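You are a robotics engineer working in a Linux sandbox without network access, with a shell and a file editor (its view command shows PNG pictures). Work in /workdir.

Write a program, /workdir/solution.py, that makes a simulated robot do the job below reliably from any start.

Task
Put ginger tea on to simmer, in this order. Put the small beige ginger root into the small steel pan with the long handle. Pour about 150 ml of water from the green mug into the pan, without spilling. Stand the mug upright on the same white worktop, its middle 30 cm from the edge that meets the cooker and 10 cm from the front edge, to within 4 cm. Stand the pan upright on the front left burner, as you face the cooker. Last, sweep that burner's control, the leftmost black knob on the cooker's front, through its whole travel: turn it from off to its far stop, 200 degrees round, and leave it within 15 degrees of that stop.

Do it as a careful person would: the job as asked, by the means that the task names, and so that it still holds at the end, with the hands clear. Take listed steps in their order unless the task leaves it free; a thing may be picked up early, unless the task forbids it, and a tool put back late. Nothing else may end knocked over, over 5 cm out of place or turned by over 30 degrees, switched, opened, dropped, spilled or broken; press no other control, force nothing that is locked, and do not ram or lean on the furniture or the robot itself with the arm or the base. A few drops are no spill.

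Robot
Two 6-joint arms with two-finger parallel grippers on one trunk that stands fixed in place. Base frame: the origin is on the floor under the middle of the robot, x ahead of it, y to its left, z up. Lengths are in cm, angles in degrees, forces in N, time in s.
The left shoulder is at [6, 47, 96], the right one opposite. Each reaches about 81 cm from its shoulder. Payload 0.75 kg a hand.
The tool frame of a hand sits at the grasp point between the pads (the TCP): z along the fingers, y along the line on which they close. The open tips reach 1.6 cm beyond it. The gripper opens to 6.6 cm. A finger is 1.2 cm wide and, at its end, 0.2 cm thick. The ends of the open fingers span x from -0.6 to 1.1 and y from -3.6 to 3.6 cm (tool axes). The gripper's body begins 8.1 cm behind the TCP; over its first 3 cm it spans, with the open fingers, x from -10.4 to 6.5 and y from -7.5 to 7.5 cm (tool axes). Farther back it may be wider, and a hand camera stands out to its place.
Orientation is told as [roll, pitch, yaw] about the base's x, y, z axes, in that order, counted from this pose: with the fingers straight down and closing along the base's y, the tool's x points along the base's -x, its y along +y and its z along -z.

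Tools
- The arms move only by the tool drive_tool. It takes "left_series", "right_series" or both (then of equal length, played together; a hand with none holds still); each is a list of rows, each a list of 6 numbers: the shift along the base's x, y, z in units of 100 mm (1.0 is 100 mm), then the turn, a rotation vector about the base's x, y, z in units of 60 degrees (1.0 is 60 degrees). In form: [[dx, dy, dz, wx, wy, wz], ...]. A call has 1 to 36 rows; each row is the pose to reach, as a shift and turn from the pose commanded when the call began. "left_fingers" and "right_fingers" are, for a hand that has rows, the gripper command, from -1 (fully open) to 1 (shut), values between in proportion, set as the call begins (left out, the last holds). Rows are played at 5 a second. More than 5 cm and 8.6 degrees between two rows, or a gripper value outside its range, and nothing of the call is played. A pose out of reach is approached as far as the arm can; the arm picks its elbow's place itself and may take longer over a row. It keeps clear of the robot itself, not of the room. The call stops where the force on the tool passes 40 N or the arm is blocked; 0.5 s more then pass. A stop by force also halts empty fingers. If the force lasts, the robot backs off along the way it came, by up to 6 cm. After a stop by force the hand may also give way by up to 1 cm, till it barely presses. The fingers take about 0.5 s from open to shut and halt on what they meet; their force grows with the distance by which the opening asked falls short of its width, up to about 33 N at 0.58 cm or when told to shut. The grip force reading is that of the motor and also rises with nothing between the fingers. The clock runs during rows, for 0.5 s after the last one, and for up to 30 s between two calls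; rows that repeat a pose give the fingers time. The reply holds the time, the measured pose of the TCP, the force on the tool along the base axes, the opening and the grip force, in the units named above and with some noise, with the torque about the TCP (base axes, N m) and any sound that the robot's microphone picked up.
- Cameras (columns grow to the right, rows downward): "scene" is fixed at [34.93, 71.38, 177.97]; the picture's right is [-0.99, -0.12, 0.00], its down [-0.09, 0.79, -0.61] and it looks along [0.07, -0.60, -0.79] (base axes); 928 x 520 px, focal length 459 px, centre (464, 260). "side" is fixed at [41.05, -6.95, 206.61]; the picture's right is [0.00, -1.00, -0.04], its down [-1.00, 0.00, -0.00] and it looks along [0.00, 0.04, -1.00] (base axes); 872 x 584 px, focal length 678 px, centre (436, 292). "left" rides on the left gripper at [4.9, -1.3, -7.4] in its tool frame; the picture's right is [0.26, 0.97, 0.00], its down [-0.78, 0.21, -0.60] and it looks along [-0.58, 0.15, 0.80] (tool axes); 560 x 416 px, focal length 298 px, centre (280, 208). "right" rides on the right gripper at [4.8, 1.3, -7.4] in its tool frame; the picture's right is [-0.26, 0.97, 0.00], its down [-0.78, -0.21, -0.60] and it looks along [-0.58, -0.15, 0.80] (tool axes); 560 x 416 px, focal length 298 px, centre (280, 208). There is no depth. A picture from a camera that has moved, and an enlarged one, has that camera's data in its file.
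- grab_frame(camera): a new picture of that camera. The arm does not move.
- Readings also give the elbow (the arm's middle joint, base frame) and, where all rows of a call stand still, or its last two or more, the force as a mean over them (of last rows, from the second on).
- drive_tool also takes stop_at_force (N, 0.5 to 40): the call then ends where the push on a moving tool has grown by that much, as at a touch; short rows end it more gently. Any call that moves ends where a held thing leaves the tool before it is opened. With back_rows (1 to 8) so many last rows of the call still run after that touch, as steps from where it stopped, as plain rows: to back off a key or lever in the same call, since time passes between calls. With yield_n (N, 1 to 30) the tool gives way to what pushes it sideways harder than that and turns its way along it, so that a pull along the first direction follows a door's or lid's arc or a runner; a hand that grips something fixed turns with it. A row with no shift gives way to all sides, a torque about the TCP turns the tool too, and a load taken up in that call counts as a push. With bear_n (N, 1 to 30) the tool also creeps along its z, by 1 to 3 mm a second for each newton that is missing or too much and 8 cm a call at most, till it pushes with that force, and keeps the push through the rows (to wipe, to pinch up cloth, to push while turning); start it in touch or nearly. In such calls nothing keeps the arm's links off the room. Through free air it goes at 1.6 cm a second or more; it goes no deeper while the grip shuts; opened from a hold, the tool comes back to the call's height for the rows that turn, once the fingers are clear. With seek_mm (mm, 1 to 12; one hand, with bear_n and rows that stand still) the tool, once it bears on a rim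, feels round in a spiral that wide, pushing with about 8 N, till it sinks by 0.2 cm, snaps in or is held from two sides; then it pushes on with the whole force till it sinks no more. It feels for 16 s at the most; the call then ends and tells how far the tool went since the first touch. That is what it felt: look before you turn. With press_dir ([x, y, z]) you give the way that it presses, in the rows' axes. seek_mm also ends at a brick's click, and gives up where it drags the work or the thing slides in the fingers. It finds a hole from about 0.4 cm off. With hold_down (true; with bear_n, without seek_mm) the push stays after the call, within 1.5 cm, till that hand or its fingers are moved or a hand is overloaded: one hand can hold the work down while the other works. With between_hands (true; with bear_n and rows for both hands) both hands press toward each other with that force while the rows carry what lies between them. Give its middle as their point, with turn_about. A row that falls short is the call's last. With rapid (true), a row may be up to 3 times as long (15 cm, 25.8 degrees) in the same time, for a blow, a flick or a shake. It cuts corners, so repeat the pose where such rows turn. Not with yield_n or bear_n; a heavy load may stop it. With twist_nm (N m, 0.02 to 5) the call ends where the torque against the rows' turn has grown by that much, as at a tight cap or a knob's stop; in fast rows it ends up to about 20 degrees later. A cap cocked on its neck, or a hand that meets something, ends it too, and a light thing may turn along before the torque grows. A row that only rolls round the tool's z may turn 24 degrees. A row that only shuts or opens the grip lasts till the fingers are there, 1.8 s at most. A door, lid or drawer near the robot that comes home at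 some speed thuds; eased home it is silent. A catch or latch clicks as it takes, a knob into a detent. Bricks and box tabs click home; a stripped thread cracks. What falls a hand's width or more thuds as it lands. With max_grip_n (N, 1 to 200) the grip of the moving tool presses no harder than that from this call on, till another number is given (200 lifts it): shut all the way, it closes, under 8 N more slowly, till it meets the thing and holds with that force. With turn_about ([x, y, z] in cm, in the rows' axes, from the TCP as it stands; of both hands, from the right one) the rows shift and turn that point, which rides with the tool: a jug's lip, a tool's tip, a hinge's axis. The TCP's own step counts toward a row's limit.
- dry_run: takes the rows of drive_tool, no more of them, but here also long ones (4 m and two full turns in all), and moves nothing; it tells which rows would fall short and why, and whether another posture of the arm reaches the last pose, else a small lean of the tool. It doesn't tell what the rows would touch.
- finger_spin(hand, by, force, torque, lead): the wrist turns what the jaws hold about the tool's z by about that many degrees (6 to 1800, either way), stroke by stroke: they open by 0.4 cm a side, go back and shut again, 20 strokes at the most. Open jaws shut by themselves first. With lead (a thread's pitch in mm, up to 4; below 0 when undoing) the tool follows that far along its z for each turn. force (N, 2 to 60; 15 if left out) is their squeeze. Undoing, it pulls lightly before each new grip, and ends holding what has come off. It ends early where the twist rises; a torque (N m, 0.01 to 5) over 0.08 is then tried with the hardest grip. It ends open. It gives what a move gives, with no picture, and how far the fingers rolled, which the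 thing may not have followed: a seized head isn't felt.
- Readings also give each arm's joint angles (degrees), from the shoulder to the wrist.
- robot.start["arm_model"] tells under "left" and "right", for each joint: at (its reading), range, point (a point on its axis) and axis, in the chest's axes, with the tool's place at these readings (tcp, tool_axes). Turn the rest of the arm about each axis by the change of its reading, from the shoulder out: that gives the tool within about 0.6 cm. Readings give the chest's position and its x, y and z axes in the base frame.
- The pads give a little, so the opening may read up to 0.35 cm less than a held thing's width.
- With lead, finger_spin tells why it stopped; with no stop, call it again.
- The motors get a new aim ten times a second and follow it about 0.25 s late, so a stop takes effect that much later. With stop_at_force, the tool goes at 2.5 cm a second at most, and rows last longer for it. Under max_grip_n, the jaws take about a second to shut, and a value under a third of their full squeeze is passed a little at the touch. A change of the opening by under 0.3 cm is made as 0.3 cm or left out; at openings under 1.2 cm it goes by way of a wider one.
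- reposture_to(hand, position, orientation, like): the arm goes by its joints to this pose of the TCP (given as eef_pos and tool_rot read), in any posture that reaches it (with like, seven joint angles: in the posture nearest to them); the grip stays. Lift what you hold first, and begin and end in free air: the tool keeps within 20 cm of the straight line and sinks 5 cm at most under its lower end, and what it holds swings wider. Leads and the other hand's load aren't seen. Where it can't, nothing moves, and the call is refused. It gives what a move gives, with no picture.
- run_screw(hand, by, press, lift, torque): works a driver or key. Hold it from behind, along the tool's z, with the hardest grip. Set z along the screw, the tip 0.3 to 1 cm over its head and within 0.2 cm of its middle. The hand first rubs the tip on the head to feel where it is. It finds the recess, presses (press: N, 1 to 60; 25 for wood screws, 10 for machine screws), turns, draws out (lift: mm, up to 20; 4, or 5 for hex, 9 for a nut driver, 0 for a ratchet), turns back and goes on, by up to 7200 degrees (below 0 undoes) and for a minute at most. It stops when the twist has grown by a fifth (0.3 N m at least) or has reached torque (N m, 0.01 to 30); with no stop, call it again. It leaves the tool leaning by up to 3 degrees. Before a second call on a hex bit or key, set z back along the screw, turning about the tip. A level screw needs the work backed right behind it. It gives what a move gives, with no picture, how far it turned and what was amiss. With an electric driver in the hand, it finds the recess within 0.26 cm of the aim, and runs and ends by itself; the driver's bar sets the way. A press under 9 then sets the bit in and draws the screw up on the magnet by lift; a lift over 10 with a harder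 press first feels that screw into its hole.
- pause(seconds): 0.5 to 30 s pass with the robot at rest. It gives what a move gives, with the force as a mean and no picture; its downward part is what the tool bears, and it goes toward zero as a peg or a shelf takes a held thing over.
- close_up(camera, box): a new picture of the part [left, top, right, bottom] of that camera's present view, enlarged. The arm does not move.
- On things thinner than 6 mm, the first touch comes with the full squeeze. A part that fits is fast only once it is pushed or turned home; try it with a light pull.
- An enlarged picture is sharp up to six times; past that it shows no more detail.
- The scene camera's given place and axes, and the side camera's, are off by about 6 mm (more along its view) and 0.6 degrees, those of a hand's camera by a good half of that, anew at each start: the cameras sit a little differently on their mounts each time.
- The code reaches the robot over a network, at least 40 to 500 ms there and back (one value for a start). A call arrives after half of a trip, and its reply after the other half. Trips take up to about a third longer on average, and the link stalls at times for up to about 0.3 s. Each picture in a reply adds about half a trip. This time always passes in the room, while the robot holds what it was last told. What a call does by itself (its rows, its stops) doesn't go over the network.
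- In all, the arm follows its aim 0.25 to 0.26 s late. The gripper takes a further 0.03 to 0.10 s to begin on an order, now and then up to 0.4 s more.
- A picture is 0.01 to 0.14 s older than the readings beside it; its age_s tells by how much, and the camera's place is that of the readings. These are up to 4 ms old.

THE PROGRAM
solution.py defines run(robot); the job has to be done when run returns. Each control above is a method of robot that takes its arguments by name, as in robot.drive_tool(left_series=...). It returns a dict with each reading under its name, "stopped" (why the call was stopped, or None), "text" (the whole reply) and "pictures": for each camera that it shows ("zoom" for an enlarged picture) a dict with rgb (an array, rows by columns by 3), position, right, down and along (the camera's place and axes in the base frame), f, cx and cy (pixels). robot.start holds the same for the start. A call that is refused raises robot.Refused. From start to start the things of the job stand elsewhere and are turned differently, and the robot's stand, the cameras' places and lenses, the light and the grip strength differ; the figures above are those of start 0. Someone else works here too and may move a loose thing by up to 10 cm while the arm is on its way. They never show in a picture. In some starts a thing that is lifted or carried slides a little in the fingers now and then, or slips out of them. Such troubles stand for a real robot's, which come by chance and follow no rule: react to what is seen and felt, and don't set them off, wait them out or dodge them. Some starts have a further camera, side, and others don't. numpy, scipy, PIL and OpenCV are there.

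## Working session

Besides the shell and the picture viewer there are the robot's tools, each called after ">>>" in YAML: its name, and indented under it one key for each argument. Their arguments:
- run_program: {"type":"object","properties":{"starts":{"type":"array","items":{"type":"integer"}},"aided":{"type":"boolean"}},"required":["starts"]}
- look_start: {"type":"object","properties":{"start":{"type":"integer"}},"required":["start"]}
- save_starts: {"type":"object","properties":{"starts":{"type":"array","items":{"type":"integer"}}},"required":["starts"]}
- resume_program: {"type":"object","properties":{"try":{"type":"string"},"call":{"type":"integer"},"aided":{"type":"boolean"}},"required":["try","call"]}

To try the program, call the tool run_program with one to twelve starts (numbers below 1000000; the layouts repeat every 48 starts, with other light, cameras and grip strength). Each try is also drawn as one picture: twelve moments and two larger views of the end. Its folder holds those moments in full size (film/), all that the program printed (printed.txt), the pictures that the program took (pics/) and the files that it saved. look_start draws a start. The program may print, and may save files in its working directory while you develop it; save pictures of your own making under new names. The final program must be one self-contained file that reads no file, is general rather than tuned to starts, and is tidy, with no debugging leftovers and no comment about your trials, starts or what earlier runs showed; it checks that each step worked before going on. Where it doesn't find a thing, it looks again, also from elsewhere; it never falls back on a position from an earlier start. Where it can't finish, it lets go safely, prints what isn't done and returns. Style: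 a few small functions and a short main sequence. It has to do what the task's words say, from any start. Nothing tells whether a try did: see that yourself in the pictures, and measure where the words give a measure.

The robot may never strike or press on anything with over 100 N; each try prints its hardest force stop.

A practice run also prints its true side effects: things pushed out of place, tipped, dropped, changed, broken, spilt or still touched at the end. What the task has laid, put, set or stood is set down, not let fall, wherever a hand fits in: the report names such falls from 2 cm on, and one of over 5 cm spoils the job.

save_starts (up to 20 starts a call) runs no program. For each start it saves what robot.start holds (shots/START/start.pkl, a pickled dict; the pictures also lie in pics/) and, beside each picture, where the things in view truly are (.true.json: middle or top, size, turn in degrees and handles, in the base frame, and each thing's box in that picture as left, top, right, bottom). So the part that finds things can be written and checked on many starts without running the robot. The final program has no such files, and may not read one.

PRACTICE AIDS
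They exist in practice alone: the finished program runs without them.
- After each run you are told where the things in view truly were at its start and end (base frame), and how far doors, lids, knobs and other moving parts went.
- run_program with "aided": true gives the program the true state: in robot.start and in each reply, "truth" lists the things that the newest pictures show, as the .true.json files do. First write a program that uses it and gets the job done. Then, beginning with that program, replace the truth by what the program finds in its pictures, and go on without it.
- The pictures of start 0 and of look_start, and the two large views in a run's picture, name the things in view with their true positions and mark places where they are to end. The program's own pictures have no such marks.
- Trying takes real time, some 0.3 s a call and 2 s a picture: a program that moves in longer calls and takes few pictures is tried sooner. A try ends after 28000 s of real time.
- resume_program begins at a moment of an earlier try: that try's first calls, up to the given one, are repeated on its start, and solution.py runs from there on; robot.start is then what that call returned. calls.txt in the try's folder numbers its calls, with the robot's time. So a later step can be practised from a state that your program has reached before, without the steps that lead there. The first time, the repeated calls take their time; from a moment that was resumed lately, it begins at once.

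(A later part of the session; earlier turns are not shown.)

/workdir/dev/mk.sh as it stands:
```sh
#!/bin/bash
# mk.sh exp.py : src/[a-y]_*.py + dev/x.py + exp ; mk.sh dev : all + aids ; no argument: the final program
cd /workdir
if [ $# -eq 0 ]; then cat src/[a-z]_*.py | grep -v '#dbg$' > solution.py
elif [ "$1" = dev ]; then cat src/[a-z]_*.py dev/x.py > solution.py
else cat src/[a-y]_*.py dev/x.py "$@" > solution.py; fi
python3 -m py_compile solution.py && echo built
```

```bash
cd /workdir; grep "^water\|aimed" runs/093_start*/log.txt | cut -c1-260; ls runs | tail -20; sed -n 1,400p src/h_mug.py
```

```text
runs/093_start17/log.txt:water [ 44.96  22.21  91.2  150.71] 0.38 depth 3.8 0.42 ml 196
runs/093_start17/log.txt:water [ 44.92  22.29  91.27 149.68] 0.37 depth 3.78 0.43 ml 197
runs/093_start17/log.txt:water [ 44.88  22.28  91.34 149.59] 0.37 depth 3.8 0.42 ml 196
runs/093_start17/log.txt:aimed 71.7 71.4 ('true', 72, 97.5)
runs/093_start17/log.txt:water [ 47.    30.66  91.23 149.52] 0.38 depth 7.65 0.28 ml 48
runs/093_start17/log.txt:water [ 45.25  31.33  90.92 151.23] 0.28 depth 8.23 0.16 ml 26
runs/093_start17/log.txt:water [ 46.39  30.72  91.14 146.25] 0.33 depth 7.55 0.08 ml 52
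runs/093_start21/log.txt:water [ 44.82  26.74  91.89 149.59] 0.36 depth 3.73 0.38 ml 199
runs/093_start21/log.txt:water [ 44.86  26.66  92.02 149.56] 0.35 depth 3.9 0.38 ml 192
runs/093_start21/log.txt:water [ 44.86  26.83  91.99 149.61] 0.36 depth 3.78 0.38 ml 197
runs/093_start21/log.txt:aimed 71.5 71.3 ('true', 74, 98.0)
runs/093_start21/log.txt:water [ 46.52  35.14  91.84 156.86] 0.41 depth 7.43 0.24 ml 57
runs/093_start21/log.txt:water [ 47.36  34.92  91.15 153.93] 0.31 depth 6.73 0.19 ml 84
runs/093_start21/log.txt:water [ 47.16  35.25  91.29 156.9 ] 0.29 depth 7.2 0.21 ml 65
runs/093_start22/log.txt:water [ 50.52  12.28  91.15 149.6 ] 0.36 depth 3.45 0.46 ml 210
runs/093_start22/log.txt:water [ 50.34  12.34  91.51 149.49] 0.38 depth 3.73 0.46 ml 199
runs/093_start22/log.txt:water [ 50.36  12.31  91.52 149.07] 0.36 depth 3.73 0.44 ml 199
runs/093_start22/log.txt:aimed 71.2 71.1 ('true', 71, 97.7)
runs/093_start22/log.txt:water [ 52.73  20.59  91.33 158.27] 0.4 depth 7.63 0.13 ml 49
runs/093_start22/log.txt:water [ 52.64  20.66  91.53 157.89] 0.41 depth 7.88 0.14 ml 39
runs/093_start22/log.txt:water [ 52.4   20.87  91.58 157.56] 0.39 depth 7.73 0.16 ml 45
runs/093_start23/log.txt:water [ 40.66  27.27  91.24 149.83] 0.38 depth 3.63 0.44 ml 203
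runs/093_start23/log.txt:water [ 40.6   27.3   91.3  149.73] 0.39 depth 3.65 0.43 ml 202
runs/093_start23/log.txt:water [ 40.66  27.27  91.3  149.74] 0.38 depth 3.63 0.43 ml 203
runs/093_start23/log.txt:aimed 70.6 70.8 ('true', 72, 97.9)
runs/093_start23/log.txt:water [ 42.35  34.53  90.89 156.98] 0.36 depth 7.4 0.29 ml 58
runs/093_start23/log.txt:water [ 41.75  35.08  91.23 159.78] 0.41 depth 7.9 0.25 ml 38
runs/093_start23/log.txt:water [ 42.01  34.97  91.27 157.34] 0.38 depth 7.7 0.14 ml 46
runs/093_start29/log.txt:water [ 45.01  27.02  91.26 149.73] 0.36 depth 3.48 0.38 ml 209
runs/093_start29/log.txt:water [ 45.02  26.98  91.32 149.69] 0.34 depth 3.43 0.38 ml 211
runs/093_start29/log.txt:water [ 45.01  27.    91.35 149.73] 0.34 depth 3.4 0.38 ml 212
runs/093_start29/log.txt:aimed 69.3 69.2 ('true', 71, 98.1)
runs/093_start29/log.txt:water [ 46.69  34.88  91.31 155.95] 0.45 depth 7.78 0.23 ml 43
runs/093_start29/log.txt:water [ 45.8   35.72  91.54 161.35] 0.3 depth 8.08 0.11 ml 32
runs/093_start29/log.txt:water [ 46.34  33.77  91.37 150.2 ] 0.31 depth 7.5 0.06 ml 54
runs/093_start45/log.txt:water [ 40.01  12.26  91.36 149.45] 0.41 depth 3.63 0.44 ml 203
runs/093_start45/log.txt:water [ 40.1   12.24  91.4  149.5 ] 0.39 depth 3.63 0.46 ml 203
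runs/093_start45/log.txt:water [ 40.01  12.21  91.43 149.63] 0.37 depth 3.55 0.45 ml 206
runs/093_start45/log.txt:aimed 70.6 70.4 ('true', 72, 98.3)
runs/093_start45/log.txt:water [ 42.59  20.92  91.3  160.5 ] 0.39 depth 8.15 0.28 ml 29
runs/093_start45/log.txt:water [ 42.53  20.86  91.42 160.65] 0.39 depth 7.98 0.2 ml 36
runs/093_start45/log.txt:water [ 42.44  20.86  91.46 160.68] 0.37 depth 7.4 0.18 ml 58
089_start19235
089_start19236
089_start19238
089_start19240
089_start19242
089_start19243
089_start19245
089_start19246
090_start19235
091_start19245
092_start0
092_start21
092_start35
092_start6
093_start17
093_start21
093_start22
093_start23
093_start29
093_start45


# ---------------------------------------------------------------- the water

def water_depth(view, mug):
    """How far below the rim the bluish waterline shows on the mug's far wall, and how plainly."""
    red, _, blue = np.moveaxis(np.log(view.rgb + 5), -1, 0)
    depths = np.arange(0.8, MUG_DEPTH + 0.5, 0.025)
    rim = mug[:3] + MUG_HEIGHT * Z + MUG_BORE * heading(bearing(mug[:3] - view.eye) + np.linspace(-85, 85, 41))

    def strongest_step(lean):
        tint = sample(2 * blue - 3 * red, view.project(rim + depths[:, None, None] * (lean - Z))).mean(1)
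        step = ndimage.gaussian_filter1d(tint, 3, order=1, mode="nearest") * 7.5
        return depths[step.argmax()], step.max() * np.exp(-0.5 * (norm(lean) / 0.12) ** 2)
    return max(map(strongest_step, grid((0.085, 0.085, 0), 0.01)), key=lambda found: found[1])


def tilt_holding(volume):
    """The tilt at which the mug just holds so many ml."""
    return np.interp(volume, (0, 154, 207, 260, 342), (80, 54, 45, 31, 0))


def measure_water(kitchen):
    """How many ml the mug holds, by three looks; None if no waterline shows. Notes the mug's best pose."""
    hand, volumes, fits = kitchen.left, [], []
    for distance in (21, 17, 14):
        mug, view = kitchen.look_down(hand, MUG, 2.5 * X + 7 * Z, distance, 86)
        zoomed = hand.close_up(view, mug[:3] + 7 * Z, 5)
        mug, score = fit([view, zoomed], mug_model, mug, [1, 1, 1, 5, 0, 0], 0.3)
        fits.append((mug, score))
        depth, plain = water_depth(zoomed, mug)
        print('water', mug[:4], round(score, 2), 'depth', round(depth, 2), round(plain, 2), 'ml', round((MUG_DEPTH - depth) * np.pi * MUG_BORE ** 2))  #dbg
        if score > 0.27 and plain > np.interp(depth, (5, 7.5), (0.25, 0.1)):
            volumes.append((MUG_DEPTH - depth) * np.pi * MUG_BORE ** 2)
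    kitchen.poses["mug"] = max(fits, key=lambda found: found[1])[0]
    return np.median(volumes) if volumes else None


def mug_grip(mug, back):
    """One finger goes through the ear, rolled to its slant, so that the mug stays hooked if the grip slackens."""
    axes = axes_of(mug) @ turn(17 * Y) @ aim(108, 26)
    return placed(np.array([7.05, 0, 4.95]), mug) + (3.1 - back) * axes[:, 2], axes


def hooked(axes):
    """How the mug sits in the hand when it has these axes there: the ear's bend is between the fingers."""
    return -axes @ [7.0, 0, 5.5] - Z, axes


def take_mug(kitchen):
    """Scoops the mug up: with the fingers pointing up a little, its weight keeps the ear on them.

    Gives how far the arm's readings in this posture are off those with which it looks from above.
    """
    hand, mug = kitchen.left, kitchen.poses["mug"]
    hand.travel(*mug_grip(mug, 10.7))
    for back, reach in ((6.7, 2.4), (3.5, 1)):
        view = hand.look()
        spots = [mug, *candidates(view, mug_model, mug, grid([reach] * 3, 0.3), [0], 0.3, 3)]
        mug, score = best_fit(view, mug_model, spots, [2, 2, 2, 0.5, 0.5, 0.5], 0.6)
        print('near', mug, round(score, 2), turn_of(hand.skew))  #dbg
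        if score < 0.3:
            raise Setback("the mug isn't before the fingers")
        hand.move(*mug_grip(mug, back), speed=5, within=0.25, left_fingers=0.12)
    shift, kitchen.poses["mug"] = mug[:3] - kitchen.poses["mug"][:3], mug
    hand.move(*mug_grip(mug, 0), speed=3, left_fingers=0.35)
    hand.grasp(MUG, mug, 200)
    hand.hold = hooked(HOOKED_AXES)
    hand.move(hand.place + 11 * Z, tipped_up(hand.axes, CARRYING_TIP), speed=6, within=1.5)
    return shift


def pouring_pose(hand, pan, tilt, rise=0.0):
    """The mug's lowest edge is over the pan as well as its lip, for water runs down to it.

    The wrist rolls to the left; a mug that has slid in the fingers leans some other way, which is left to it.
    """
    course = bearing(pan - SHOULDERS[hand.side])
    rolled = turn(-heading(course) * tilt) @ turn(Z * (course + 246)) @ HOOKED_AXES.T @ hand.hold[1]
    toward = heading(bearing(rolled[:, 2]))
    lean = turn(np.cross(Z, toward) * tilt)
    aside = MUG_HEIGHT / 2 * np.sin(np.radians(max(tilt, 30))) + 0.6
    edge = pan - aside * toward - 0.3 * rise * heading(course) + (PAN_HEIGHT + 0.6 + rise) * Z
    return hand.bringing(edge - MUG_RADIUS * lean @ toward, turn(swing_between(rolled[:, 2], lean @ Z)) @ rolled)


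def check_pan(kitchen, view):
    stands = kitchen.poses["pan"]
    handle, score = fit([view.without_cooker(kitchen.corner)], pan_handle, stands, [2, 2, 0, 0, 0, 0])
    print('handle', round(norm(handle[:2] - stands[:2]), 1), round(score, 2), end=' ')  #dbg
    if score < 0.2 or norm(handle[:2] - stands[:2]) > 2:
        raise Setback("the pan has been moved")


def watch_mug(kitchen, pan):
    """The right hand's camera tells how the mug leans in the left hand. Gives the pan's place for that arm.

    A far tilted mug shows its foot edge on, which tells little: a small change then counts only in part.
    """
    hand, stands = kitchen.left, kitchen.poses["pan"]
    shift = np.r_[stands[:3] - pan, 0, 0, 0]
    view = kitchen.right.look(level=False)
    check_pan(kitchen, view)
    view = kitchen.right.close_up(view, placed(5 * Z, hand.held_pose() + shift), 11)
    slid = [hand.held_pose(turn([0, pitch, roll])) + shift for pitch in range(-10, 40, 10) for roll in (-10, 0, 10)]
    spots = [spot for pose in slid for spot in candidates(view, mug_body, pose, grid((4, 4, 3), 0.57), [0], 0.5, 3)]
    mug, _ = best_fit(view, mug_body, spots, [2, 2, 2, 0, 12, 12], 0.8)
    mug, score = fit([view], mug_body, mug, [2, 2, 2, 0, 12, 12], 0.5)
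    if score < 0.3:
        raise Setback("the mug doesn't show in the hand")
    before, axis = hand.hold[1][:, 2], hand.axes.T @ axes_of(mug)[:, 2]
    if hand.held_tilt > 45 and angle_between(before, axis) < 7:
        axis = axis + 2 * before
    hand.hold = hooked(turn(swing_between(HOOKED_AXES[:, 2], axis)) @ HOOKED_AXES)
    middles = placed(4.75 * Z, hand.held_pose()), placed(4.75 * Z, mug)
    new = stands + np.r_[middles[0] - middles[1], 0, 0, 0]  #dbg
    print('watch', round(score, 2), 'tilt', round(norm(mug[4:]), 1), 'slid', turn_of(hand.hold[1] @ HOOKED_AXES.T).round(), 'pan', (new[:3] - pan[:3]).round(1), true_tilt(hand, MUG), *(true_error(hand, np.r_[mug[:3], hand.held_pose()[3:]], stands) or ()))  #dbg
    return stands[:3] + middles[0] - middles[1]


def tip_mug(hand, pan, goal, step):
    """Tilts the mug over the pan, `step` degrees a row. Going back it rises, to make up for the arm's sag."""
    start = hand.held_tilt
    for _ in range(3):
        tilts = np.linspace(hand.held_tilt, goal, int(abs(goal - hand.held_tilt) / step) + 2)[1:]
        first, *rest = (pouring_pose(hand, pan + max(start - t, 0) / 6 * Z, t) for t in (*tilts, goal))
        hand.play(between((hand.place, hand.axes), first, 1, 4) + rest)
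        if abs(hand.held_tilt - goal) < 4:
            return
    raise Setback("the mug can't be tilted")


def pour(kitchen, volume):
    """Tilts the mug till it holds only the water to keep; to top up a short pour, a little farther."""
    hand, pan = kitchen.left, np.r_[kitchen.poses["pan"][:2], WORKTOP_Z]
    ready = tilt_holding(volume) - 9
    last = tilt_holding(kitchen.water_to_keep) + (1 if volume < kitchen.water_to_keep + 50 else -0.5)
    place, axes = pouring_pose(hand, pan, 20, rise=4.5)
    hand.move(np.r_[hand.place[:2], place[2] - 2], speed=6)
    hand.move(place, axes, speed=9, within=1.5)
    show(hand)  #dbg
    try:
        for rise in (2, 0.3):
            pan = watch_mug(kitchen, pan)
            hand.move(*pouring_pose(hand, pan, ready, rise), speed=6, within=0.6)
        for goal in ((ready + last) / 2, last):
            pan = watch_mug(kitchen, pan)
            tip_mug(hand, pan, goal, 1.0)
        hand.call("pause", seconds=6)
        show(hand); print('aimed', round(last, 1), round(hand.held_tilt, 1), true_tilt(hand, MUG))  #dbg
    finally:
        if hand.load and hand.held_tilt > 40:
            tip_mug(hand, pan, 33, 3.8)
            show(hand, 'back')  #dbg
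    watch_mug(kitchen, pan)


def leave_pan(hand):
    """Lifts the mug and swings it in by the wrist and the waist: far out, the shoulder is too weak to raise it."""
    lacking = WORKTOP_Z + PAN_HEIGHT + 4 - placed(MUG.cloud, hand.held_pose())[:, 2].min()
    tip = np.clip(3.6 * lacking, 0, 15)
    axes = tipped_up(hand.axes, tip) @ turn(tip / 3 * Z)
    hand.move(*hand.about_wrist(axes), speed=6)
    show(hand, 'tipped'); print(round(lacking, 1), true_tilt(hand, MUG))  #dbg
    if norm(hand.span) > 52:
        hand.play([hand.about_wrist(turn(-4 * step * Z) @ axes @ turn(step * Z), step) for step in range(1, 16)])
        show(hand, 'swung'); print(true_tilt(hand, MUG))  #dbg


def stand_mug(kitchen, goal):
    """The tool comes down as it took the mug, which lands on its edge and is rolled upright as the grip eases."""
    hand = kitchen.left
    stand = np.r_[goal[:2] - 0.9 * heading(EAR_COURSE)[:2], kitchen.poses["mug"][2], EAR_COURSE, 0, 0]
    place, axes = hand.taken_at
    axes = turn(Z * (EAR_COURSE - bearing(axes @ HOOKED_AXES[:, 0]))) @ axes
    place = np.r_[(placed(7 * X, stand) + axes[:, 2])[:2], place[2]]
    landing = tipped_up(axes, np.clip(angle_between(Z, axes @ hand.hold[1][:, 2]) - 22, 0, 14))
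    hanging = pose_of(place + landing @ hand.hold[0], landing @ hand.hold[1])
    shift = np.r_[stand[:2] - hanging[:2], max(stand[2] - placed(MUG.cloud, hanging)[:, 2].min() - 0.6, 0)]
    leave_pan(hand)
    hand.move(np.r_[(place + shift)[:2], hand.place[2]], tipped_up(axes, CARRYING_TIP), speed=8)
    show(hand, 'carried')  #dbg
    hand.set_down(place + shift, landing)
    show(hand); print(shift, true_tilt(hand, MUG))  #dbg
    hand.move(place, axes, speed=2, left_fingers=0.45)
    print('rolled', hand.place - place, true_tilt(hand, MUG))  #dbg
    kitchen.poses["mug"] = stand
    hand.let_go(-7 * hand.axes[:, 2])


def add_water(kitchen):
    goal = kitchen.corner + [10, 30, 0]
    for may_lack in (22, 22, 32, 32):
        volume = measure_water(kitchen)
        if kitchen.water_to_keep is None:
            if volume is None:
                raise Setback("no water shows in the mug")
            kitchen.water_to_keep = volume - 150
        short = volume is not None and volume > kitchen.water_to_keep + may_lack
        if not short and norm(placed(0.9 * X, kitchen.poses["mug"])[:2] - goal[:2]) < 2.3:
            print('poured', kitchen.water_to_keep + 150 - (volume or 0))  #dbg
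            return kitchen.park()
        if short:
            kitchen.overlook_pan()
        shift = take_mug(kitchen)
        try:
            if short:
                pour(kitchen, volume)
        finally:
            if kitchen.left.load:
                stand_mug(kitchen, goal + shift)
    raise Setback("the mug isn't emptied enough or isn't in its place")
```

```bash
cd /workdir; dev/mk.sh; python3 dev/lint.py; wc -l solution.py; grep -n "dbg\|truth\|open(" solution.py; cp solution.py dev/final_v4.py; rm -rf dev/src_v4; cp -r src dev/src_v4; diff dev/final_v3.py dev/final_v4.py
```

```text
built
1407 lines
1407 solution.py
1076c1076,1079
<     """The right hand's camera tells how the mug leans in the left hand. Gives the pan's place for that arm."""
---
>     """The right hand's camera tells how the mug leans in the left hand. Gives the pan's place for that arm.
> 
>     A far tilted mug shows its foot edge on, which tells little: a small change then counts only in part.
>     """
1088c1091,1094
<     hand.hold = hooked(turn(swing_between(HOOKED_AXES[:, 2], hand.axes.T @ axes_of(mug)[:, 2])) @ HOOKED_AXES)
---
>     before, axis = hand.hold[1][:, 2], hand.axes.T @ axes_of(mug)[:, 2]
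>     if hand.held_tilt > 45 and angle_between(before, axis) < 7:
>         axis = axis + 2 * before
>     hand.hold = hooked(turn(swing_between(HOOKED_AXES[:, 2], axis)) @ HOOKED_AXES)
1105a1112
>     """Tilts the mug till it holds only the water to keep; to top up a short pour, a little farther."""
1107c1114,1115
<     ready, last = tilt_holding(volume) - 9, tilt_holding(kitchen.water_to_keep) - 1
---
>     ready = tilt_holding(volume) - 9
>     last = tilt_holding(kitchen.water_to_keep) + (1 if volume < kitchen.water_to_keep + 50 else -0.5)
1118c1126
<         hand.call("pause", seconds=2)
---
>         hand.call("pause", seconds=6)
1155c1163
<     for _ in range(4):
---
>     for may_lack in (22, 22, 32, 32):
1161c1169
<         short = volume is not None and volume > kitchen.water_to_keep + 30
---
>         short = volume is not None and volume > kitchen.water_to_keep + may_lack
```

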